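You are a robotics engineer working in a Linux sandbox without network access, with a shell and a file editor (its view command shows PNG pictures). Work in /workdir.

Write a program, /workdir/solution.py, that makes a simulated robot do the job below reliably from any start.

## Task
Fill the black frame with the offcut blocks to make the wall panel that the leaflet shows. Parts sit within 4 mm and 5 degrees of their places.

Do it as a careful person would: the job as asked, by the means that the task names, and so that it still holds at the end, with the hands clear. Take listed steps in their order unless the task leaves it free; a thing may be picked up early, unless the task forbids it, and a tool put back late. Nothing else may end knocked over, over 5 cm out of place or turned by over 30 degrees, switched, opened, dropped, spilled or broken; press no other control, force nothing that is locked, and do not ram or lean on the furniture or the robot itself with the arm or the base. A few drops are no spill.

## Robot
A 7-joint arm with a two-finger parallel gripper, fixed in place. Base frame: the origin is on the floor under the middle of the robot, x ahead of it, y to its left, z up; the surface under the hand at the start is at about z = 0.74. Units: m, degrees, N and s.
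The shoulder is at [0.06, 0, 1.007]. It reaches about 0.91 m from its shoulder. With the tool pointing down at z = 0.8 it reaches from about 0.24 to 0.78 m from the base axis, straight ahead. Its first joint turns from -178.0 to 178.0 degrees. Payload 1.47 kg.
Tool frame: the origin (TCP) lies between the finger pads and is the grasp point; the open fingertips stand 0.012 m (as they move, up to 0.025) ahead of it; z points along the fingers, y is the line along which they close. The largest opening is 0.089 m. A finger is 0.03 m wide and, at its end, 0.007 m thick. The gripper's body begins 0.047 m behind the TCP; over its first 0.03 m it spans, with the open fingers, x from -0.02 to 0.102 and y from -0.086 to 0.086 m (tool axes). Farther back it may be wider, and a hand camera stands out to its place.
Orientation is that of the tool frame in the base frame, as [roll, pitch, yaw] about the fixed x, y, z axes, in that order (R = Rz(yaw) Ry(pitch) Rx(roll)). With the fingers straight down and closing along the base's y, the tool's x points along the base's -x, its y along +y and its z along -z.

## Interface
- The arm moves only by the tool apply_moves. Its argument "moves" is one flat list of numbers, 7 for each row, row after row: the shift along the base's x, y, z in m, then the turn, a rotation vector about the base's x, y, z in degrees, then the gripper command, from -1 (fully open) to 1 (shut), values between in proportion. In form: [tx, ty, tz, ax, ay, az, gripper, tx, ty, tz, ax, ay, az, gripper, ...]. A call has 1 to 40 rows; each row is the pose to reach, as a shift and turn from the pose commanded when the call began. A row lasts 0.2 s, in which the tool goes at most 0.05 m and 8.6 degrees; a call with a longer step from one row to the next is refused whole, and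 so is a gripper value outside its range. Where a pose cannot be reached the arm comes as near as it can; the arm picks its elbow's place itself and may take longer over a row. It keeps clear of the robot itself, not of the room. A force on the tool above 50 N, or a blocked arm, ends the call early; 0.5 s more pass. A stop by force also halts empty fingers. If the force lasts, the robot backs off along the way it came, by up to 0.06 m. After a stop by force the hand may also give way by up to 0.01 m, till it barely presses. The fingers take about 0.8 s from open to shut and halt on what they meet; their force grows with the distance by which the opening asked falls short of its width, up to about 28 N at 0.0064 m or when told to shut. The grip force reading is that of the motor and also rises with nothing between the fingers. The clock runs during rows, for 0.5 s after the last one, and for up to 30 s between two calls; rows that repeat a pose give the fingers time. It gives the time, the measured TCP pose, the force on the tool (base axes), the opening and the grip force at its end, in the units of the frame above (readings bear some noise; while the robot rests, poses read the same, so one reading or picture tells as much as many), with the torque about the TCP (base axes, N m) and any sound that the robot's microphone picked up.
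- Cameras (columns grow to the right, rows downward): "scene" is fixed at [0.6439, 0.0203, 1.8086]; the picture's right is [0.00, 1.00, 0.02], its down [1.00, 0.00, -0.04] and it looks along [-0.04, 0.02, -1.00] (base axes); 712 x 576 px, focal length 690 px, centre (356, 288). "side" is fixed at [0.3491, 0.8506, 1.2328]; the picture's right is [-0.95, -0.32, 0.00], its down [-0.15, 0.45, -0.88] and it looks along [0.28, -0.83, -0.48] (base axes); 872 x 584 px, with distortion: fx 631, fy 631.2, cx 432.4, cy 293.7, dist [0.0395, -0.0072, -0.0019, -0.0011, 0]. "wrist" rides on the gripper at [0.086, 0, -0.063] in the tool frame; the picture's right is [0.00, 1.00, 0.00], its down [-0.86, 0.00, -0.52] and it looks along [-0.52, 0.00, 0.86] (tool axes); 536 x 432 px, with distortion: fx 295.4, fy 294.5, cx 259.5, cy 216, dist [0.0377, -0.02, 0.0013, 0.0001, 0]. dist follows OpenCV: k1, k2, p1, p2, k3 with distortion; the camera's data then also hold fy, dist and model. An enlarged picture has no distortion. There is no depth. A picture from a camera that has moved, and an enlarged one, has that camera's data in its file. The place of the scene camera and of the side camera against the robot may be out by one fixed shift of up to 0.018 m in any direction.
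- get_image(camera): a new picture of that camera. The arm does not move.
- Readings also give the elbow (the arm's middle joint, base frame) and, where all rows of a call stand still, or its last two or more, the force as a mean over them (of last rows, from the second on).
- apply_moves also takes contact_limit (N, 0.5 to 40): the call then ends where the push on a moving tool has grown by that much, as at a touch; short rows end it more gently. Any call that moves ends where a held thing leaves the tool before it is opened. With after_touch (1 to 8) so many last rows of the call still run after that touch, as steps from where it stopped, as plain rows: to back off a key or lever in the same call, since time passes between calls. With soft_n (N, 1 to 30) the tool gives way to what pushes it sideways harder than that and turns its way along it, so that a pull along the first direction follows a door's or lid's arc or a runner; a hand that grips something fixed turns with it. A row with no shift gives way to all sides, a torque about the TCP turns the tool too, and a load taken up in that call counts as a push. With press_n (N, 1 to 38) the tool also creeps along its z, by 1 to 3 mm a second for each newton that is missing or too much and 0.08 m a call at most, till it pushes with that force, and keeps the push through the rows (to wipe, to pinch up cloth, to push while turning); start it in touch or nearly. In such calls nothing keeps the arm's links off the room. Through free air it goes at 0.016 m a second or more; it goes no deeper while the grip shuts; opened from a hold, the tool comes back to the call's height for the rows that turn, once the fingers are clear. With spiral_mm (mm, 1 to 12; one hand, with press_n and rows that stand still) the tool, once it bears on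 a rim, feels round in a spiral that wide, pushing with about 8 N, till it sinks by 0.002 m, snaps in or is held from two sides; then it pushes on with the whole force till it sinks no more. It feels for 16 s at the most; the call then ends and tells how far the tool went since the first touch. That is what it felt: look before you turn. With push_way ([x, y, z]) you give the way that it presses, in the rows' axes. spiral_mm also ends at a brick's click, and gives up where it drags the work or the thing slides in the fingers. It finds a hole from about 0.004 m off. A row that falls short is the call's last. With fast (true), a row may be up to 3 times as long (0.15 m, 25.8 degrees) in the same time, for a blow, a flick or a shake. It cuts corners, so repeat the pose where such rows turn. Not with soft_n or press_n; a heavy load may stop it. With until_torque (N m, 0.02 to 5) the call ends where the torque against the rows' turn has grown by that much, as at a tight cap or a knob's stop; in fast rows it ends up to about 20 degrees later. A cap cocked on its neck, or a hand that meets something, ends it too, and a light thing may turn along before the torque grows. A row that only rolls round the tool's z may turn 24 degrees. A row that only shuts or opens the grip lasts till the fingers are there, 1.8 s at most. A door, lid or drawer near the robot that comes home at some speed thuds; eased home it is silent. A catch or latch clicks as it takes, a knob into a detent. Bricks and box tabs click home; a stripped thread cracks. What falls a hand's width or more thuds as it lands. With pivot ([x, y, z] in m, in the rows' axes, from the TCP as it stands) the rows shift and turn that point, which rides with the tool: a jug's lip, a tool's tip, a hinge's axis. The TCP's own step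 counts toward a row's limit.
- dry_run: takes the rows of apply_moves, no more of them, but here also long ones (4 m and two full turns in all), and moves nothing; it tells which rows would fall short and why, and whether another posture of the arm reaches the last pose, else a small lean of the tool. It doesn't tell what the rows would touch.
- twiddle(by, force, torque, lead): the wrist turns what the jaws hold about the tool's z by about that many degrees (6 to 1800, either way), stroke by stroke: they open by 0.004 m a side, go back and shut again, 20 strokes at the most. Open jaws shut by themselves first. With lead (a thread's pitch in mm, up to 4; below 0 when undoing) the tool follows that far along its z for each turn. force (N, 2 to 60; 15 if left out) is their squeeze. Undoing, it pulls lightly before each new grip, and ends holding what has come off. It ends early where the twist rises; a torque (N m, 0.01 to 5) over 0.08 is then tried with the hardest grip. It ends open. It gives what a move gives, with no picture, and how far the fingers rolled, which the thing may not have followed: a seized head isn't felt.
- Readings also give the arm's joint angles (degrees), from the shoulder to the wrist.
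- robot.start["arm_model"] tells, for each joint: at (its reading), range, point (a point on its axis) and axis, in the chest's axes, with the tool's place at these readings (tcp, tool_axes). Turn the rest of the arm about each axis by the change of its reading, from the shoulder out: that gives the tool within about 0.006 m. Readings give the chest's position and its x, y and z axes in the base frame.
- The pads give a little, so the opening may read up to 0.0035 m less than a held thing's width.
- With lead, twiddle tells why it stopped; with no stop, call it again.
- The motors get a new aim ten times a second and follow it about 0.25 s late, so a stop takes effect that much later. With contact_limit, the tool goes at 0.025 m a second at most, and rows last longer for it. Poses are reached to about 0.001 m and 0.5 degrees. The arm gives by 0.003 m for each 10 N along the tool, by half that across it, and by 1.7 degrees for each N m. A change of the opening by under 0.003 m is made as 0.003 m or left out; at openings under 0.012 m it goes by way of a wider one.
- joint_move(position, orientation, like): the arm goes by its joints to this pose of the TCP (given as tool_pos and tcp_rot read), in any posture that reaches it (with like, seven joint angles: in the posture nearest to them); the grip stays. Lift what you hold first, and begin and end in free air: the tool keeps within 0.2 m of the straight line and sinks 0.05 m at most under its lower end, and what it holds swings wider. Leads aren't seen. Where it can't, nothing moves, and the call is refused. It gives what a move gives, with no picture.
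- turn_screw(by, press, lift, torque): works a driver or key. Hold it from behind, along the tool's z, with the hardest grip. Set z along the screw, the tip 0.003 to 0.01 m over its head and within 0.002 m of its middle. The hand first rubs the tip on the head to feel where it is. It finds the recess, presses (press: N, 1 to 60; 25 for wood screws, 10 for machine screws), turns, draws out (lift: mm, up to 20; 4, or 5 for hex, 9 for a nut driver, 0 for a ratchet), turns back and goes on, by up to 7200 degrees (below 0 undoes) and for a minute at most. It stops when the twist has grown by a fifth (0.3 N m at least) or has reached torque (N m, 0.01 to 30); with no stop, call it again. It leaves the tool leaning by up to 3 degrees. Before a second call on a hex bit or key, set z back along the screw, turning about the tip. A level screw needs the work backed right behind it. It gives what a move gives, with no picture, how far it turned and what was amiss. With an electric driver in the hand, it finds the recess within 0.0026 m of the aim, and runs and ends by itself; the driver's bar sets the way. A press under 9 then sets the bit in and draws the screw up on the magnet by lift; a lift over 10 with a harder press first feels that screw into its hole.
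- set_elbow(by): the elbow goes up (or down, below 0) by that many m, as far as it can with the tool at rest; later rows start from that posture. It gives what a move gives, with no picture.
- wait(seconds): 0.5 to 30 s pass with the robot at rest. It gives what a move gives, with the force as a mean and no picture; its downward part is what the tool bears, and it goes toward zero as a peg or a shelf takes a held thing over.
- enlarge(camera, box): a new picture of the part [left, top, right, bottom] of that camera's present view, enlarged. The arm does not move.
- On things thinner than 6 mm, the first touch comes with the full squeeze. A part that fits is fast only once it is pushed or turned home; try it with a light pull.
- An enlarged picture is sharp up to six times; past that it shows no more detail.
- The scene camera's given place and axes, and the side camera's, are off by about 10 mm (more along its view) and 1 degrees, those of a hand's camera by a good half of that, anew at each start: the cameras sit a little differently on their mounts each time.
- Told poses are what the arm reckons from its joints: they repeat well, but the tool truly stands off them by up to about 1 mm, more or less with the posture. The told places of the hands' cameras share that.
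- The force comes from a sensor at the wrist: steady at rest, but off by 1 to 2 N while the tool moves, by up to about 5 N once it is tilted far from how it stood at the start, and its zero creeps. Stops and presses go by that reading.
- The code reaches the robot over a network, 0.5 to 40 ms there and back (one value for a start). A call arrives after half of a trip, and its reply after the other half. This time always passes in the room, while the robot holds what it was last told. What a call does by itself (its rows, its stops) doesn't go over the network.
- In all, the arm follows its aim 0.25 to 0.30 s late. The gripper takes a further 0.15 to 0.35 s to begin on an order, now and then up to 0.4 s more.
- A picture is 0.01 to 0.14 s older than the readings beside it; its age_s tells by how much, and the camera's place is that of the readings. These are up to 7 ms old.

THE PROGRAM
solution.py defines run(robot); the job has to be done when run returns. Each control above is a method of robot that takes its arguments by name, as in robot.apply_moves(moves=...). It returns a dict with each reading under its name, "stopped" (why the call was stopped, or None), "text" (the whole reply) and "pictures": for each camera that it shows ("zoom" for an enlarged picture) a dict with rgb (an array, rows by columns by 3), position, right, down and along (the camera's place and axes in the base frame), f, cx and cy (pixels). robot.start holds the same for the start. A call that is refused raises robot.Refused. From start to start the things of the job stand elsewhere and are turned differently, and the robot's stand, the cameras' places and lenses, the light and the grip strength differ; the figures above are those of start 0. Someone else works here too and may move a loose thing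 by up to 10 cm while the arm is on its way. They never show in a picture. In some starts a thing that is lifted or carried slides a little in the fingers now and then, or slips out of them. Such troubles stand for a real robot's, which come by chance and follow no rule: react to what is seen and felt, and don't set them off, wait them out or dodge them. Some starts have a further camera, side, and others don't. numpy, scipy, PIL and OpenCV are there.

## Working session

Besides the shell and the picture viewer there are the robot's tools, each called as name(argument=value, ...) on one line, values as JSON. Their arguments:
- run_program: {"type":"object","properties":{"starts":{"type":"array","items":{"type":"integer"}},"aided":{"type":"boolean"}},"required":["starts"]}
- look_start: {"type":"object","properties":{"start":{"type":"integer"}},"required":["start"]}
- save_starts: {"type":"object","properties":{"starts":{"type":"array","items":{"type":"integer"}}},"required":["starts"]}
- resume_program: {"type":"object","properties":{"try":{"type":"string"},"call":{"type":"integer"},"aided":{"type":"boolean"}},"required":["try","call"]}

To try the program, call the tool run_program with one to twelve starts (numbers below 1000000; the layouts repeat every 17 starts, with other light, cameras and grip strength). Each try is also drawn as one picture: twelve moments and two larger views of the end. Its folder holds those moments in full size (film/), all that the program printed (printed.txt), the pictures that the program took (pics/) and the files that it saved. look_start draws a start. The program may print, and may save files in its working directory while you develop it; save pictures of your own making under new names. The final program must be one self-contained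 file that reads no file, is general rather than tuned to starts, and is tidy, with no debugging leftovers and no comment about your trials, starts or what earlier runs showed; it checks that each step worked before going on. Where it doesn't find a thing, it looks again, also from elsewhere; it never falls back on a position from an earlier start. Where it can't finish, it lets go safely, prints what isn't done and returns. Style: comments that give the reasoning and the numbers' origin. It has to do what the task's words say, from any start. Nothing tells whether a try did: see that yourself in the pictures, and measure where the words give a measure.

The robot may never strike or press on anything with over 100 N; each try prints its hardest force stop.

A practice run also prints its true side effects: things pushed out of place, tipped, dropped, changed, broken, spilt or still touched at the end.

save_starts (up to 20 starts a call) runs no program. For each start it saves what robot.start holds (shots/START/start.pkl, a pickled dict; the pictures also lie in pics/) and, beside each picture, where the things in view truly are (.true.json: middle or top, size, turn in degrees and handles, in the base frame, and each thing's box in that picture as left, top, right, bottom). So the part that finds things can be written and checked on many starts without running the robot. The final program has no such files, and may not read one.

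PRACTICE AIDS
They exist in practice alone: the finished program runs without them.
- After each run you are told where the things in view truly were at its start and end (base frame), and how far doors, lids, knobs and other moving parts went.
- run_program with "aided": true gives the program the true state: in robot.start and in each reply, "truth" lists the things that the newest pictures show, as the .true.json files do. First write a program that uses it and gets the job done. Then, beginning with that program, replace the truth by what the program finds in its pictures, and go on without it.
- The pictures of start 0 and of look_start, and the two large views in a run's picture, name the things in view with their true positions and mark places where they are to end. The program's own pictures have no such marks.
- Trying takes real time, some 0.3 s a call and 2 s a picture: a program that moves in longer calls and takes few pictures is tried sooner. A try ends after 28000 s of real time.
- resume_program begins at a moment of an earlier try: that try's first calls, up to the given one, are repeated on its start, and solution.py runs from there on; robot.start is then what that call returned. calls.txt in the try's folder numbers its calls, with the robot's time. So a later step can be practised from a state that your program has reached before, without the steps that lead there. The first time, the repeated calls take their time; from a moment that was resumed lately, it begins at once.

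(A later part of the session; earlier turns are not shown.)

run_program(starts=[238,239,240,241,242,243])

```text
start 238: the program ran to its end; ended at 742 s after 425 calls; force stops 0; side effects: none; picture: runs/035_start238/film.png
truly, at the start (base frame, m): black panel frame middle [0.673, 0.03, 0.76], turned -90.0 degrees; long thin oak block middle [0.702, 0.268, 0.76], turned -90.0 degrees; short thin walnut block middle [0.627, 0.455, 0.761], turned 135.0 degrees; medium thin grey block middle [0.568, -0.302, 0.76], turned -91.0 degrees; medium thin red block middle [0.568, -0.196, 0.761], turned -89.0 degrees; short thick red block middle [0.702, -0.184, 0.767], turned -91.0 degrees; longest thick maple block middle [0.769, -0.22, 0.768], turned -91.0 degrees; medium thick walnut block middle [0.635, -0.302, 0.767], turned -91.0 degrees; short thick cherry block middle [0.827, 0.273, 0.762], turned -18.0 degrees; longest thin grey block middle [0.501, -0.302, 0.76], turned -92.0 degrees; medium thin cherry block middle [0.635, -0.196, 0.761], turned -91.0 degrees; long thin maple block middle [0.761, 0.391, 0.76], turned 82.0 degrees; long thick walnut block middle [0.702, -0.29, 0.768], turned -88.0 degrees; short thick maple block middle [0.51, 0.166, 0.767], turned -80.0 degrees; long thick red block middle [0.568, 0.35, 0.767], turned -88.0 degrees; short thick grey block middle [0.482, -0.121, 0.768], turned 70.0 degrees
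truly, at the end (base frame, m): black panel frame middle [0.673, 0.031, 0.76], turned -90.0 degrees; long thin oak block middle [0.741, 0.128, 0.769], turned -90.0 degrees; short thin walnut block middle [0.74, 0.056, 0.77], turned 90.0 degrees; medium thin grey block middle [0.741, -0.004, 0.769], turned -90.0 degrees; medium thin red block middle [0.741, -0.076, 0.77], turned -90.0 degrees; short thick red block middle [0.701, 0.152, 0.776], turned -90.0 degrees; longest thick maple block middle [0.701, 0.068, 0.777], turned -90.0 degrees; medium thick walnut block middle [0.701, -0.029, 0.776], turned -90.0 degrees; short thick cherry block middle [0.7, -0.089, 0.777], turned -90.0 degrees; longest thin grey block middle [0.661, 0.116, 0.769], turned -90.0 degrees; medium thin cherry block middle [0.661, 0.02, 0.77], turned -90.0 degrees; long thin maple block middle [0.661, -0.064, 0.769], turned 90.0 degrees; long thick walnut block middle [0.621, 0.128, 0.777], turned -90.0 degrees; short thick maple block middle [0.621, 0.056, 0.776], turned -90.0 degrees; long thick red block middle [0.621, -0.016, 0.776], turned -90.0 degrees; short thick grey block middle [0.621, -0.088, 0.777], turned 90.0 degrees

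start 239: the program ran to its end; ended at 805 s after 464 calls; force stops 0; side effects: none; picture: runs/035_start239/film.png
truly, at the start (base frame, m): black panel frame middle [0.573, -0.02, 0.76], turned -90.0 degrees; long thin oak block middle [0.602, 0.218, 0.76], turned -90.0 degrees; short thin walnut block middle [0.523, 0.395, 0.761], turned -150.0 degrees; medium thin grey block middle [0.468, -0.352, 0.76], turned -91.0 degrees; medium thin red block middle [0.468, -0.246, 0.761], turned -89.0 degrees; short thick red block middle [0.649, -0.232, 0.767], turned -97.0 degrees; longest thick maple block middle [0.677, -0.358, 0.768], turned -88.0 degrees; medium thick walnut block middle [0.535, -0.352, 0.767], turned -91.0 degrees; short thick cherry block middle [0.728, 0.257, 0.756], turned -112.0 degrees; longest thin grey block middle [0.385, -0.302, 0.76], turned 112.0 degrees; medium thin cherry block middle [0.535, -0.246, 0.761], turned -91.0 degrees; long thin maple block middle [0.669, 0.3, 0.76], turned -92.0 degrees; long thick walnut block middle [0.602, -0.34, 0.768], turned -88.0 degrees; short thick maple block middle [0.468, 0.194, 0.767], turned -89.0 degrees; long thick red block middle [0.468, 0.3, 0.767], turned -89.0 degrees; short thick grey block middle [0.393, -0.197, 0.768], turned -176.0 degrees
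truly, at the end (base frame, m): black panel frame middle [0.573, -0.021, 0.76], turned -90.0 degrees; long thin oak block middle [0.641, 0.074, 0.769], turned -90.0 degrees; short thin walnut block middle [0.641, 0.002, 0.77], turned 90.0 degrees; medium thin grey block middle [0.64, -0.058, 0.769], turned -90.0 degrees; medium thin red block middle [0.641, -0.13, 0.77], turned -90.0 degrees; short thick red block middle [0.6, 0.098, 0.776], turned -90.0 degrees; longest thick maple block middle [0.6, 0.014, 0.777], turned -90.0 degrees; medium thick walnut block middle [0.6, -0.082, 0.776], turned -90.0 degrees; short thick cherry block middle [0.6, -0.142, 0.777], turned -90.0 degrees; longest thin grey block middle [0.56, 0.062, 0.769], turned 90.0 degrees; medium thin cherry block middle [0.56, -0.034, 0.77], turned -90.0 degrees; long thin maple block middle [0.56, -0.118, 0.769], turned -90.0 degrees; long thick walnut block middle [0.521, 0.075, 0.777], turned -90.0 degrees; short thick maple block middle [0.521, 0.002, 0.776], turned -90.0 degrees; long thick red block middle [0.521, -0.07, 0.776], turned -90.0 degrees; short thick grey block middle [0.52, -0.142, 0.777], turned -90.0 degrees
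Setback: the arm stopped on its way (stopped in row 8: the held thing left the tool; the commanded pose is now the measured one).
Setback: the arm stopped on its way (stopped in row 6: the held thing left the tool; the commanded pose is now the measured one).

start 240: the program ran to its end; ended at 766 s after 437 calls; force stops 0; side effects: none; picture: runs/035_start240/film.png
truly, at the start (base frame, m): black panel frame middle [0.523, -0.02, 0.76], turned -90.0 degrees; long thin oak block middle [0.552, 0.218, 0.76], turned -90.0 degrees; short thin walnut block middle [0.527, 0.397, 0.761], turned -18.0 degrees; medium thin grey block middle [0.404, -0.381, 0.76], turned 87.0 degrees; medium thin red block middle [0.418, -0.246, 0.761], turned -89.0 degrees; short thick red block middle [0.552, -0.234, 0.767], turned -91.0 degrees; longest thick maple block middle [0.619, -0.27, 0.768], turned -91.0 degrees; medium thick walnut block middle [0.628, -0.389, 0.767], turned -29.0 degrees; short thick cherry block middle [0.696, 0.254, 0.756], turned 15.0 degrees; longest thin grey block middle [0.322, -0.369, 0.76], turned -91.0 degrees; medium thin cherry block middle [0.485, -0.246, 0.761], turned -91.0 degrees; long thin maple block middle [0.619, 0.3, 0.76], turned -92.0 degrees; long thick walnut block middle [0.489, -0.326, 0.768], turned 173.0 degrees; short thick maple block middle [0.418, 0.194, 0.767], turned -89.0 degrees; long thick red block middle [0.434, 0.346, 0.767], turned 6.0 degrees; short thick grey block middle [0.353, -0.123, 0.768], turned 9.0 degrees
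truly, at the end (base frame, m): black panel frame middle [0.523, -0.021, 0.76], turned -90.0 degrees; long thin oak block middle [0.591, 0.073, 0.769], turned -90.0 degrees; short thin walnut block middle [0.59, 0.001, 0.77], turned -90.0 degrees; medium thin grey block middle [0.59, -0.059, 0.769], turned 90.0 degrees; medium thin red block middle [0.59, -0.131, 0.77], turned -90.0 degrees; short thick red block middle [0.55, 0.098, 0.776], turned -90.0 degrees; longest thick maple block middle [0.55, 0.014, 0.777], turned -90.0 degrees; medium thick walnut block middle [0.55, -0.082, 0.776], turned -90.0 degrees; short thick cherry block middle [0.55, -0.143, 0.777], turned -90.0 degrees; longest thin grey block middle [0.511, 0.062, 0.769], turned -90.0 degrees; medium thin cherry block middle [0.511, -0.034, 0.77], turned -90.0 degrees; long thin maple block middle [0.51, -0.118, 0.769], turned -90.0 degrees; long thick walnut block middle [0.471, 0.074, 0.777], turned -90.0 degrees; short thick maple block middle [0.47, 0.002, 0.776], turned -90.0 degrees; long thick red block middle [0.47, -0.07, 0.776], turned -90.0 degrees; short thick grey block middle [0.47, -0.142, 0.777], turned 90.0 degrees
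Setback: the arm stopped on its way (stopped in row 13: the held thing left the tool; the commanded pose is now the measured one).

start 241: the program ran to its end; ended at 867 s after 503 calls; force stops 0; side effects: none; picture: runs/035_start241/film.png
truly, at the start (base frame, m): black panel frame middle [0.623, -0.02, 0.76], turned -90.0 degrees; long thin oak block middle [0.666, 0.214, 0.76], turned -91.0 degrees; short thin walnut block middle [0.651, 0.402, 0.761], turned -11.0 degrees; medium thin grey block middle [0.518, -0.352, 0.76], turned -91.0 degrees; medium thin red block middle [0.518, -0.246, 0.761], turned -89.0 degrees; short thick red block middle [0.725, -0.22, 0.767], turned 110.0 degrees; longest thick maple block middle [0.736, -0.376, 0.768], turned -58.0 degrees; medium thick walnut block middle [0.585, -0.352, 0.767], turned -91.0 degrees; short thick cherry block middle [0.809, 0.258, 0.756], turned 140.0 degrees; longest thin grey block middle [0.408, -0.337, 0.755], turned 90.0 degrees; medium thin cherry block middle [0.585, -0.246, 0.761], turned -91.0 degrees; long thin maple block middle [0.719, 0.3, 0.76], turned -92.0 degrees; long thick walnut block middle [0.652, -0.34, 0.768], turned -88.0 degrees; short thick maple block middle [0.518, 0.194, 0.767], turned -89.0 degrees; long thick red block middle [0.518, 0.336, 0.767], turned 107.0 degrees; short thick grey block middle [0.455, -0.024, 0.768], turned 155.0 degrees
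truly, at the end (base frame, m): black panel frame middle [0.623, -0.02, 0.76], turned -90.0 degrees; long thin oak block middle [0.691, 0.075, 0.769], turned -90.0 degrees; short thin walnut block middle [0.691, 0.003, 0.77], turned -90.0 degrees; medium thin grey block middle [0.69, -0.057, 0.769], turned -90.0 degrees; medium thin red block middle [0.691, -0.129, 0.77], turned -90.0 degrees; short thick red block middle [0.65, 0.099, 0.776], turned 90.0 degrees; longest thick maple block middle [0.651, 0.015, 0.777], turned -90.0 degrees; medium thick walnut block middle [0.651, -0.081, 0.776], turned -90.0 degrees; short thick cherry block middle [0.651, -0.141, 0.777], turned 90.0 degrees; longest thin grey block middle [0.61, 0.063, 0.769], turned 90.0 degrees; medium thin cherry block middle [0.611, -0.033, 0.77], turned -90.0 degrees; long thin maple block middle [0.611, -0.117, 0.769], turned -90.0 degrees; long thick walnut block middle [0.571, 0.076, 0.777], turned -90.0 degrees; short thick maple block middle [0.571, 0.003, 0.776], turned -90.0 degrees; long thick red block middle [0.571, -0.069, 0.776], turned 90.0 degrees; short thick grey block middle [0.57, -0.141, 0.777], turned 90.0 degrees
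Setback: the arm stopped on its way (stopped in row 5: the held thing left the tool; the commanded pose is now the measured one).
Setback: the arm stopped on its way (stopped in row 5: the held thing left the tool; the commanded pose is now the measured one).

start 242: the program ran to its end; ended at 992 s after 546 calls; force stops 0; side effects: none; picture: runs/035_start242/film.png
truly, at the start (base frame, m): black panel frame middle [0.473, -0.02, 0.76], turned -90.0 degrees; long thin oak block middle [0.502, 0.218, 0.76], turned -90.0 degrees; short thin walnut block middle [0.524, 0.391, 0.761], turned 141.0 degrees; medium thin grey block middle [0.368, -0.352, 0.76], turned -91.0 degrees; medium thin red block middle [0.505, -0.263, 0.761], turned -72.0 degrees; short thick red block middle [0.638, -0.273, 0.755], turned -140.0 degrees; longest thick maple block middle [0.569, -0.27, 0.768], turned -91.0 degrees; medium thick walnut block middle [0.425, -0.391, 0.767], turned 85.0 degrees; short thick cherry block middle [0.569, 0.194, 0.768], turned -89.0 degrees; longest thin grey block middle [0.301, -0.352, 0.76], turned -92.0 degrees; medium thin cherry block middle [0.435, -0.246, 0.761], turned -91.0 degrees; long thin maple block middle [0.569, 0.3, 0.76], turned -92.0 degrees; long thick walnut block middle [0.519, -0.381, 0.768], turned -169.0 degrees; short thick maple block middle [0.261, 0.106, 0.765], turned -43.0 degrees; long thick red block middle [0.368, 0.3, 0.767], turned -88.0 degrees; short thick grey block middle [0.287, -0.14, 0.768], turned -74.0 degrees
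truly, at the end (base frame, m): black panel frame middle [0.473, -0.022, 0.76], turned -90.0 degrees; long thin oak block middle [0.541, 0.073, 0.769], turned -90.0 degrees; short thin walnut block middle [0.541, 0.001, 0.77], turned 90.0 degrees; medium thin grey block middle [0.54, -0.059, 0.769], turned -90.0 degrees; medium thin red block middle [0.54, -0.131, 0.77], turned -90.0 degrees; short thick red block middle [0.5, 0.097, 0.776], turned -90.0 degrees; longest thick maple block middle [0.501, 0.013, 0.777], turned -90.0 degrees; medium thick walnut block middle [0.501, -0.083, 0.776], turned 90.0 degrees; short thick cherry block middle [0.5, -0.143, 0.777], turned -90.0 degrees; longest thin grey block middle [0.46, 0.061, 0.769], turned -90.0 degrees; medium thin cherry block middle [0.461, -0.035, 0.77], turned -90.0 degrees; long thin maple block middle [0.46, -0.119, 0.769], turned -90.0 degrees; long thick walnut block middle [0.421, 0.074, 0.777], turned -90.0 degrees; short thick maple block middle [0.421, 0.001, 0.776], turned 90.0 degrees; long thick red block middle [0.42, -0.071, 0.776], turned -90.0 degrees; short thick grey block middle [0.42, -0.143, 0.777], turned -90.0 degrees
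Setback: the arm stopped on its way (stopped in row 8: the held thing left the tool; the commanded pose is now the measured one).
Setback: the arm stopped on its way (stopped in row 8: the held thing left the tool; the commanded pose is now the measured one).
Setback: the arm stopped on its way (stopped in row 12: the held thing left the tool; the commanded pose is now the measured one).

start 243: the program ran to its end; ended at 674 s after 387 calls; force stops 0; side effects: none; picture: runs/035_start243/film.png
truly, at the start (base frame, m): black panel frame middle [0.494, -0.011, 0.76], turned -88.0 degrees; long thin oak block middle [0.552, 0.218, 0.76], turned -90.0 degrees; short thin walnut block middle [0.531, 0.314, 0.761], turned 90.0 degrees; medium thin grey block middle [0.418, -0.352, 0.76], turned -91.0 degrees; medium thin red block middle [0.633, -0.381, 0.761], turned -39.0 degrees; short thick red block middle [0.677, -0.268, 0.755], turned 179.0 degrees; longest thick maple block middle [0.619, -0.27, 0.768], turned -91.0 degrees; medium thick walnut block middle [0.485, -0.352, 0.767], turned -91.0 degrees; short thick cherry block middle [0.691, 0.242, 0.756], turned -40.0 degrees; longest thin grey block middle [0.331, -0.394, 0.76], turned -54.0 degrees; medium thin cherry block middle [0.485, -0.246, 0.761], turned -91.0 degrees; long thin maple block middle [0.615, 0.359, 0.76], turned -107.0 degrees; long thick walnut block middle [0.552, -0.34, 0.768], turned -88.0 degrees; short thick maple block middle [0.418, 0.194, 0.767], turned -89.0 degrees; long thick red block middle [0.418, 0.3, 0.767], turned -88.0 degrees; short thick grey block middle [0.327, -0.242, 0.768], turned 27.0 degrees
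truly, at the end (base frame, m): black panel frame middle [0.494, -0.012, 0.76], turned -88.0 degrees; long thin oak block middle [0.558, 0.085, 0.769], turned -88.0 degrees; short thin walnut block middle [0.561, 0.013, 0.77], turned 92.0 degrees; medium thin grey block middle [0.562, -0.047, 0.769], turned -88.0 degrees; medium thin red block middle [0.565, -0.119, 0.77], turned -88.0 degrees; short thick red block middle [0.517, 0.108, 0.776], turned -88.0 degrees; longest thick maple block middle [0.52, 0.024, 0.777], turned -88.0 degrees; medium thick walnut block middle [0.524, -0.072, 0.776], turned -88.0 degrees; short thick cherry block middle [0.525, -0.132, 0.777], turned 92.0 degrees; longest thin grey block middle [0.478, 0.071, 0.769], turned -88.0 degrees; medium thin cherry block middle [0.482, -0.025, 0.77], turned -88.0 degrees; long thin maple block middle [0.485, -0.109, 0.769], turned -88.0 degrees; long thick walnut block middle [0.438, 0.081, 0.777], turned -88.0 degrees; short thick maple block middle [0.441, 0.009, 0.776], turned -88.0 degrees; long thick red block middle [0.443, -0.063, 0.776], turned -88.0 degrees; short thick grey block middle [0.446, -0.135, 0.777], turned 92.0 degrees
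```

```bash
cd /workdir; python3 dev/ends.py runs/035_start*
```

```text
(no output)
```

View /workdir/pics/sheet.png

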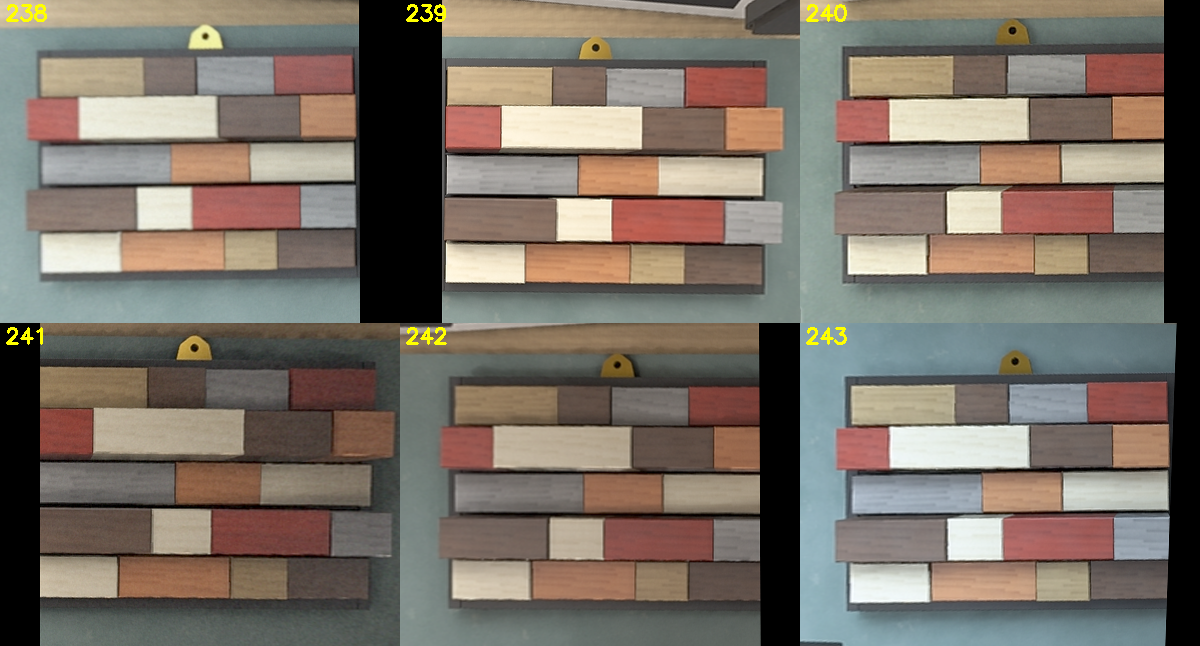

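```bash
cd /workdir && md5sum solution.py && python3 dev/lint.py; wc -l solution.py; ls runs | tail -8
```

```text
0123a23100d8464b4aaa9c1045cb8532  solution.py
used once: ['run', '__str__']
attrs never read: set()
1877 lines; long: []
[]
1877 solution.py
034_start236
034_start237
035_start238
035_start239
035_start240
035_start241
035_start242
035_start243
```

run_program(starts=[244,245,246,247,248,249])

```text
start 244: the program ran to its end; ended at 708 s after 414 calls; force stops 0; side effects: none; picture: runs/036_start244/film.png
truly, at the start (base frame, m): black panel frame middle [0.567, -0.042, 0.76], turned -169.0 degrees; long thin oak block middle [0.652, 0.218, 0.76], turned -90.0 degrees; short thin walnut block middle [0.638, 0.395, 0.761], turned 33.0 degrees; medium thin grey block middle [0.518, -0.352, 0.76], turned -91.0 degrees; medium thin red block middle [0.518, -0.246, 0.761], turned -89.0 degrees; short thick red block middle [0.652, -0.234, 0.767], turned -91.0 degrees; longest thick maple block middle [0.719, -0.27, 0.768], turned -91.0 degrees; medium thick walnut block middle [0.585, -0.352, 0.767], turned -91.0 degrees; short thick cherry block middle [0.803, 0.294, 0.756], turned 67.0 degrees; longest thin grey block middle [0.451, -0.352, 0.76], turned -92.0 degrees; medium thin cherry block middle [0.585, -0.246, 0.761], turned -91.0 degrees; long thin maple block middle [0.719, 0.3, 0.76], turned -92.0 degrees; long thick walnut block middle [0.652, -0.34, 0.768], turned -88.0 degrees; short thick maple block middle [0.518, 0.194, 0.767], turned -89.0 degrees; long thick red block middle [0.518, 0.3, 0.767], turned -89.0 degrees; short thick grey block middle [0.451, -0.234, 0.768], turned -88.0 degrees
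truly, at the end (base frame, m): black panel frame middle [0.569, -0.041, 0.76], turned -169.0 degrees; long thin oak block middle [0.677, -0.089, 0.769], turned -169.0 degrees; short thin walnut block middle [0.606, -0.102, 0.77], turned 11.0 degrees; medium thin grey block middle [0.547, -0.113, 0.769], turned 11.0 degrees; medium thin red block middle [0.476, -0.127, 0.77], turned 11.0 degrees; short thick red block middle [0.693, -0.045, 0.776], turned 11.0 degrees; longest thick maple block middle [0.61, -0.061, 0.777], turned 11.0 degrees; medium thick walnut block middle [0.516, -0.079, 0.776], turned 11.0 degrees; short thick cherry block middle [0.457, -0.09, 0.777], turned 11.0 degrees; longest thin grey block middle [0.65, -0.012, 0.769], turned 11.0 degrees; medium thin cherry block middle [0.556, -0.03, 0.77], turned 11.0 degrees; long thin maple block middle [0.473, -0.047, 0.769], turned -169.0 degrees; long thick walnut block middle [0.654, 0.029, 0.777], turned 11.0 degrees; short thick maple block middle [0.583, 0.016, 0.776], turned -169.0 degrees; long thick red block middle [0.513, 0.002, 0.776], turned -169.0 degrees; short thick grey block middle [0.442, -0.012, 0.777], turned 11.0 degrees

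start 245: the program ran to its end; ended at 964 s after 567 calls; force stops 0; side effects: none; picture: runs/036_start245/film.png
truly, at the start (base frame, m): black panel frame middle [0.573, 0.03, 0.76], turned -90.0 degrees; long thin oak block middle [0.602, 0.268, 0.76], turned -90.0 degrees; short thin walnut block middle [0.554, 0.375, 0.761], turned 123.0 degrees; medium thin grey block middle [0.468, -0.302, 0.76], turned -91.0 degrees; medium thin red block middle [0.468, -0.196, 0.761], turned -89.0 degrees; short thick red block middle [0.749, -0.273, 0.755], turned 54.0 degrees; longest thick maple block middle [0.669, -0.22, 0.768], turned -91.0 degrees; medium thick walnut block middle [0.535, -0.302, 0.767], turned -91.0 degrees; short thick cherry block middle [0.744, 0.338, 0.756], turned 130.0 degrees; longest thin grey block middle [0.401, -0.302, 0.76], turned -92.0 degrees; medium thin cherry block middle [0.535, -0.196, 0.761], turned -91.0 degrees; long thin maple block middle [0.669, 0.35, 0.76], turned -92.0 degrees; long thick walnut block middle [0.602, -0.29, 0.768], turned -88.0 degrees; short thick maple block middle [0.402, 0.007, 0.767], turned 115.0 degrees; long thick red block middle [0.468, 0.35, 0.767], turned -89.0 degrees; short thick grey block middle [0.399, -0.08, 0.768], turned -48.0 degrees
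truly, at the end (base frame, m): black panel frame middle [0.573, 0.031, 0.76], turned -90.0 degrees; long thin oak block middle [0.64, 0.128, 0.769], turned -90.0 degrees; short thin walnut block middle [0.64, 0.056, 0.77], turned 90.0 degrees; medium thin grey block middle [0.64, -0.004, 0.769], turned -90.0 degrees; medium thin red block middle [0.64, -0.076, 0.77], turned -90.0 degrees; short thick red block middle [0.6, 0.152, 0.776], turned 90.0 degrees; longest thick maple block middle [0.6, 0.068, 0.777], turned -90.0 degrees; medium thick walnut block middle [0.6, -0.028, 0.776], turned -90.0 degrees; short thick cherry block middle [0.6, -0.088, 0.777], turned 90.0 degrees; longest thin grey block middle [0.561, 0.116, 0.769], turned -90.0 degrees; medium thin cherry block middle [0.56, 0.02, 0.77], turned -90.0 degrees; long thin maple block middle [0.56, -0.064, 0.769], turned -90.0 degrees; long thick walnut block middle [0.521, 0.128, 0.777], turned -90.0 degrees; short thick maple block middle [0.52, 0.056, 0.776], turned 90.0 degrees; long thick red block middle [0.52, -0.016, 0.776], turned -90.0 degrees; short thick grey block middle [0.52, -0.088, 0.777], turned -90.0 degrees
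Setback: the arm stopped on its way (stopped in row 11: the held thing left the tool; the commanded pose is now the measured one).
Setback: the fingers did not close on the thick 72 mm block of row 2, 168 mm from the left.
Setback: the arm stopped on its way (stopped in row 5: the held thing left the tool; the commanded pose is now the measured one).
Setback: the arm stopped on its way (stopped in row 5: the held thing left the tool; the commanded pose is now the measured one).

start 246: the program ran to its end; ended at 697 s after 408 calls; force stops 0; side effects: none; picture: runs/036_start246/film.png
truly, at the start (base frame, m): black panel frame middle [0.623, 0.03, 0.76], turned -90.0 degrees; long thin oak block middle [0.652, 0.268, 0.76], turned -90.0 degrees; short thin walnut block middle [0.597, 0.441, 0.761], turned -122.0 degrees; medium thin grey block middle [0.518, -0.302, 0.76], turned -91.0 degrees; medium thin red block middle [0.518, -0.196, 0.761], turned -89.0 degrees; short thick red block middle [0.652, -0.184, 0.767], turned -91.0 degrees; longest thick maple block middle [0.722, -0.317, 0.768], turned 72.0 degrees; medium thick walnut block middle [0.585, -0.302, 0.767], turned -91.0 degrees; short thick cherry block middle [0.737, 0.234, 0.768], turned 50.0 degrees; longest thin grey block middle [0.456, -0.326, 0.76], turned -89.0 degrees; medium thin cherry block middle [0.585, -0.196, 0.761], turned -91.0 degrees; long thin maple block middle [0.719, 0.35, 0.76], turned -92.0 degrees; long thick walnut block middle [0.652, -0.29, 0.768], turned -88.0 degrees; short thick maple block middle [0.518, 0.244, 0.767], turned -89.0 degrees; long thick red block middle [0.525, 0.438, 0.767], turned -87.0 degrees; short thick grey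 block middle [0.456, -0.054, 0.768], turned -101.0 degrees
truly, at the end (base frame, m): black panel frame middle [0.623, 0.031, 0.76], turned -90.0 degrees; long thin oak block middle [0.691, 0.128, 0.769], turned -90.0 degrees; short thin walnut block middle [0.691, 0.056, 0.77], turned -90.0 degrees; medium thin grey block middle [0.691, -0.005, 0.769], turned -90.0 degrees; medium thin red block middle [0.691, -0.077, 0.77], turned -90.0 degrees; short thick red block middle [0.651, 0.152, 0.776], turned -90.0 degrees; longest thick maple block middle [0.651, 0.068, 0.777], turned 90.0 degrees; medium thick walnut block middle [0.651, -0.029, 0.776], turned -90.0 degrees; short thick cherry block middle [0.651, -0.09, 0.777], turned 90.0 degrees; longest thin grey block middle [0.611, 0.116, 0.769], turned -90.0 degrees; medium thin cherry block middle [0.611, 0.02, 0.77], turned -90.0 degrees; long thin maple block middle [0.611, -0.064, 0.769], turned -90.0 degrees; long thick walnut block middle [0.571, 0.128, 0.777], turned -90.0 degrees; short thick maple block middle [0.571, 0.056, 0.776], turned -90.0 degrees; long thick red block middle [0.571, -0.016, 0.776], turned -90.0 degrees; short thick grey block middle [0.571, -0.088, 0.777], turned -90.0 degrees

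start 247: the program ran to its end; ended at 848 s after 509 calls; force stops 0; side effects: none; picture: runs/036_start247/film.png
truly, at the start (base frame, m): black panel frame middle [0.623, 0.08, 0.76], turned -90.0 degrees; long thin oak block middle [0.652, 0.318, 0.76], turned -90.0 degrees; short thin walnut block middle [0.461, 0.497, 0.761], turned -171.0 degrees; medium thin grey block middle [0.518, -0.252, 0.76], turned -91.0 degrees; medium thin red block middle [0.518, -0.146, 0.761], turned -89.0 degrees; short thick red block middle [0.652, -0.134, 0.767], turned -91.0 degrees; longest thick maple block middle [0.719, -0.17, 0.768], turned -91.0 degrees; medium thick walnut block middle [0.606, -0.28, 0.767], turned -23.0 degrees; short thick cherry block middle [0.799, 0.338, 0.756], turned 44.0 degrees; longest thin grey block middle [0.431, -0.236, 0.76], turned -110.0 degrees; medium thin cherry block middle [0.585, -0.146, 0.761], turned -91.0 degrees; long thin maple block middle [0.675, 0.488, 0.76], turned 0.0 degrees; long thick walnut block middle [0.711, -0.288, 0.768], turned 152.0 degrees; short thick maple block middle [0.52, 0.28, 0.767], turned 71.0 degrees; long thick red block middle [0.555, 0.491, 0.767], turned -81.0 degrees; short thick grey block middle [0.421, 0.197, 0.768], turned -8.0 degrees
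truly, at the end (base frame, m): black panel frame middle [0.623, 0.08, 0.76], turned -90.0 degrees; long thin oak block middle [0.691, 0.177, 0.769], turned -90.0 degrees; short thin walnut block middle [0.69, 0.105, 0.77], turned 90.0 degrees; medium thin grey block middle [0.69, 0.045, 0.769], turned -90.0 degrees; medium thin red block middle [0.691, -0.027, 0.77], turned -90.0 degrees; short thick red block middle [0.65, 0.201, 0.776], turned -90.0 degrees; longest thick maple block middle [0.651, 0.117, 0.777], turned -90.0 degrees; medium thick walnut block middle [0.651, 0.021, 0.776], turned 90.0 degrees; short thick cherry block middle [0.65, -0.039, 0.777], turned 90.0 degrees; longest thin grey block middle [0.61, 0.165, 0.769], turned -90.0 degrees; medium thin cherry block middle [0.61, 0.069, 0.77], turned -90.0 degrees; long thin maple block middle [0.61, -0.015, 0.769], turned -90.0 degrees; long thick walnut block middle [0.571, 0.177, 0.777], turned -90.0 degrees; short thick maple block middle [0.571, 0.105, 0.776], turned 90.0 degrees; long thick red block middle [0.57, 0.033, 0.776], turned -90.0 degrees; short thick grey block middle [0.571, -0.039, 0.777], turned -90.0 degrees
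Setback: the arm stopped on its way (stopped in row 5: the held thing left the tool; the commanded pose is now the measured one).
Setback: the fingers did not close on the thick 48 mm block of row 4, 96 mm from the left.

start 248: the program ran to its end; ended at 731 s after 421 calls; force stops 0; side effects: none; picture: runs/036_start248/film.png
truly, at the start (base frame, m): black panel frame middle [0.573, 0.08, 0.76], turned -90.0 degrees; long thin oak block middle [0.591, 0.318, 0.76], turned 127.0 degrees; short thin walnut block middle [0.504, 0.494, 0.761], turned 115.0 degrees; medium thin grey block middle [0.468, -0.252, 0.76], turned -91.0 degrees; medium thin red block middle [0.468, -0.146, 0.761], turned -89.0 degrees; short thick red block middle [0.749, -0.178, 0.755], turned 6.0 degrees; longest thick maple block middle [0.669, -0.17, 0.768], turned -91.0 degrees; medium thick walnut block middle [0.535, -0.252, 0.767], turned -91.0 degrees; short thick cherry block middle [0.769, 0.38, 0.756], turned 137.0 degrees; longest thin grey block middle [0.365, -0.168, 0.759], turned 75.0 degrees; medium thin cherry block middle [0.535, -0.146, 0.761], turned -91.0 degrees; long thin maple block middle [0.669, 0.4, 0.76], turned -92.0 degrees; long thick walnut block middle [0.602, -0.24, 0.768], turned -88.0 degrees; short thick maple block middle [0.468, 0.294, 0.767], turned -89.0 degrees; long thick red block middle [0.468, 0.4, 0.767], turned -88.0 degrees; short thick grey block middle [0.359, 0.106, 0.765], turned -154.0 degrees
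truly, at the end (base frame, m): black panel frame middle [0.573, 0.08, 0.76], turned -90.0 degrees; long thin oak block middle [0.641, 0.178, 0.769], turned 90.0 degrees; short thin walnut block middle [0.641, 0.106, 0.77], turned 90.0 degrees; medium thin grey block middle [0.641, 0.046, 0.769], turned -90.0 degrees; medium thin red block middle [0.641, -0.026, 0.77], turned -90.0 degrees; short thick red block middle [0.601, 0.202, 0.776], turned 90.0 degrees; longest thick maple block middle [0.601, 0.118, 0.777], turned -90.0 degrees; medium thick walnut block middle [0.601, 0.021, 0.776], turned -90.0 degrees; short thick cherry block middle [0.601, -0.04, 0.777], turned 90.0 degrees; longest thin grey block middle [0.56, 0.166, 0.769], turned 90.0 degrees; medium thin cherry block middle [0.56, 0.07, 0.77], turned -90.0 degrees; long thin maple block middle [0.561, -0.014, 0.769], turned -90.0 degrees; long thick walnut block middle [0.521, 0.178, 0.777], turned -90.0 degrees; short thick maple block middle [0.521, 0.106, 0.776], turned -90.0 degrees; long thick red block middle [0.52, 0.034, 0.776], turned -90.0 degrees; short thick grey block middle [0.521, -0.039, 0.777], turned -90.0 degrees

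start 249: the program ran to its end; ended at 661 s after 382 calls; force stops 0; side effects: none; picture: runs/036_start249/film.png
truly, at the start (base frame, m): black panel frame middle [0.448, -0.007, 0.76], turned 171.0 degrees; long thin oak block middle [0.502, 0.218, 0.76], turned -90.0 degrees; short thin walnut block middle [0.435, 0.324, 0.761], turned -92.0 degrees; medium thin grey block middle [0.368, -0.352, 0.76], turned -91.0 degrees; medium thin red block middle [0.368, -0.246, 0.761], turned -89.0 degrees; short thick red block middle [0.553, -0.217, 0.767], turned 121.0 degrees; longest thick maple block middle [0.586, -0.367, 0.768], turned -68.0 degrees; medium thick walnut block middle [0.435, -0.352, 0.767], turned -91.0 degrees; short thick cherry block middle [0.667, 0.286, 0.756], turned -127.0 degrees; longest thin grey block middle [0.301, -0.352, 0.76], turned -92.0 degrees; medium thin cherry block middle [0.435, -0.246, 0.761], turned -91.0 degrees; long thin maple block middle [0.569, 0.3, 0.76], turned -92.0 degrees; long thick walnut block middle [0.502, -0.34, 0.768], turned -88.0 degrees; short thick maple block middle [0.368, 0.194, 0.767], turned -89.0 degrees; long thick red block middle [0.368, 0.3, 0.767], turned -88.0 degrees; short thick grey block middle [0.296, -0.208, 0.768], turned 95.0 degrees
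truly, at the end (base frame, m): black panel frame middle [0.45, -0.007, 0.76], turned 171.0 degrees; long thin oak block middle [0.536, -0.088, 0.769], turned 171.0 degrees; short thin walnut block middle [0.465, -0.077, 0.77], turned 171.0 degrees; medium thin grey block middle [0.406, -0.068, 0.769], turned -9.0 degrees; medium thin red block middle [0.334, -0.058, 0.77], turned -9.0 degrees; short thick red block middle [0.566, -0.052, 0.776], turned 171.0 degrees; longest thick maple block middle [0.483, -0.039, 0.777], turned -9.0 degrees; medium thick walnut block middle [0.388, -0.025, 0.776], turned -9.0 degrees; short thick cherry block middle [0.329, -0.016, 0.777], turned 171.0 degrees; longest thin grey block middle [0.536, -0.007, 0.769], turned -9.0 degrees; medium thin cherry block middle [0.441, 0.007, 0.77], turned -9.0 degrees; long thin maple block middle [0.358, 0.02, 0.769], turned 171.0 degrees; long thick walnut block middle [0.554, 0.031, 0.777], turned -9.0 degrees; short thick maple block middle [0.483, 0.041, 0.776], turned 171.0 degrees; long thick red block middle [0.412, 0.052, 0.776], turned 171.0 degrees; short thick grey block middle [0.34, 0.063, 0.777], turned 171.0 degrees
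```

```bash
cd /workdir && python3 dev/ends.py runs/036_start* ; for d in runs/036_start*; do echo "== $d"; cat $d/printed.txt | cut -c1-220; done; ls -la pics/sheet.png
```

```text
== runs/036_start244
== runs/036_start245
Setback: the arm stopped on its way (stopped in row 11: the held thing left the tool; the commanded pose is now the measured one).
Setback: the fingers did not close on the thick 72 mm block of row 2, 168 mm from the left.
Setback: the arm stopped on its way (stopped in row 5: the held thing left the tool; the commanded pose is now the measured one).
Setback: the arm stopped on its way (stopped in row 5: the held thing left the tool; the commanded pose is now the measured one).
== runs/036_start246
== runs/036_start247
Setback: the arm stopped on its way (stopped in row 5: the held thing left the tool; the commanded pose is now the measured one).
Setback: the fingers did not close on the thick 48 mm block of row 4, 96 mm from the left.
== runs/036_start248
== runs/036_start249
-rw-r--r-- 1 agent agent 871105 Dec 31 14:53 pics/sheet.png
```

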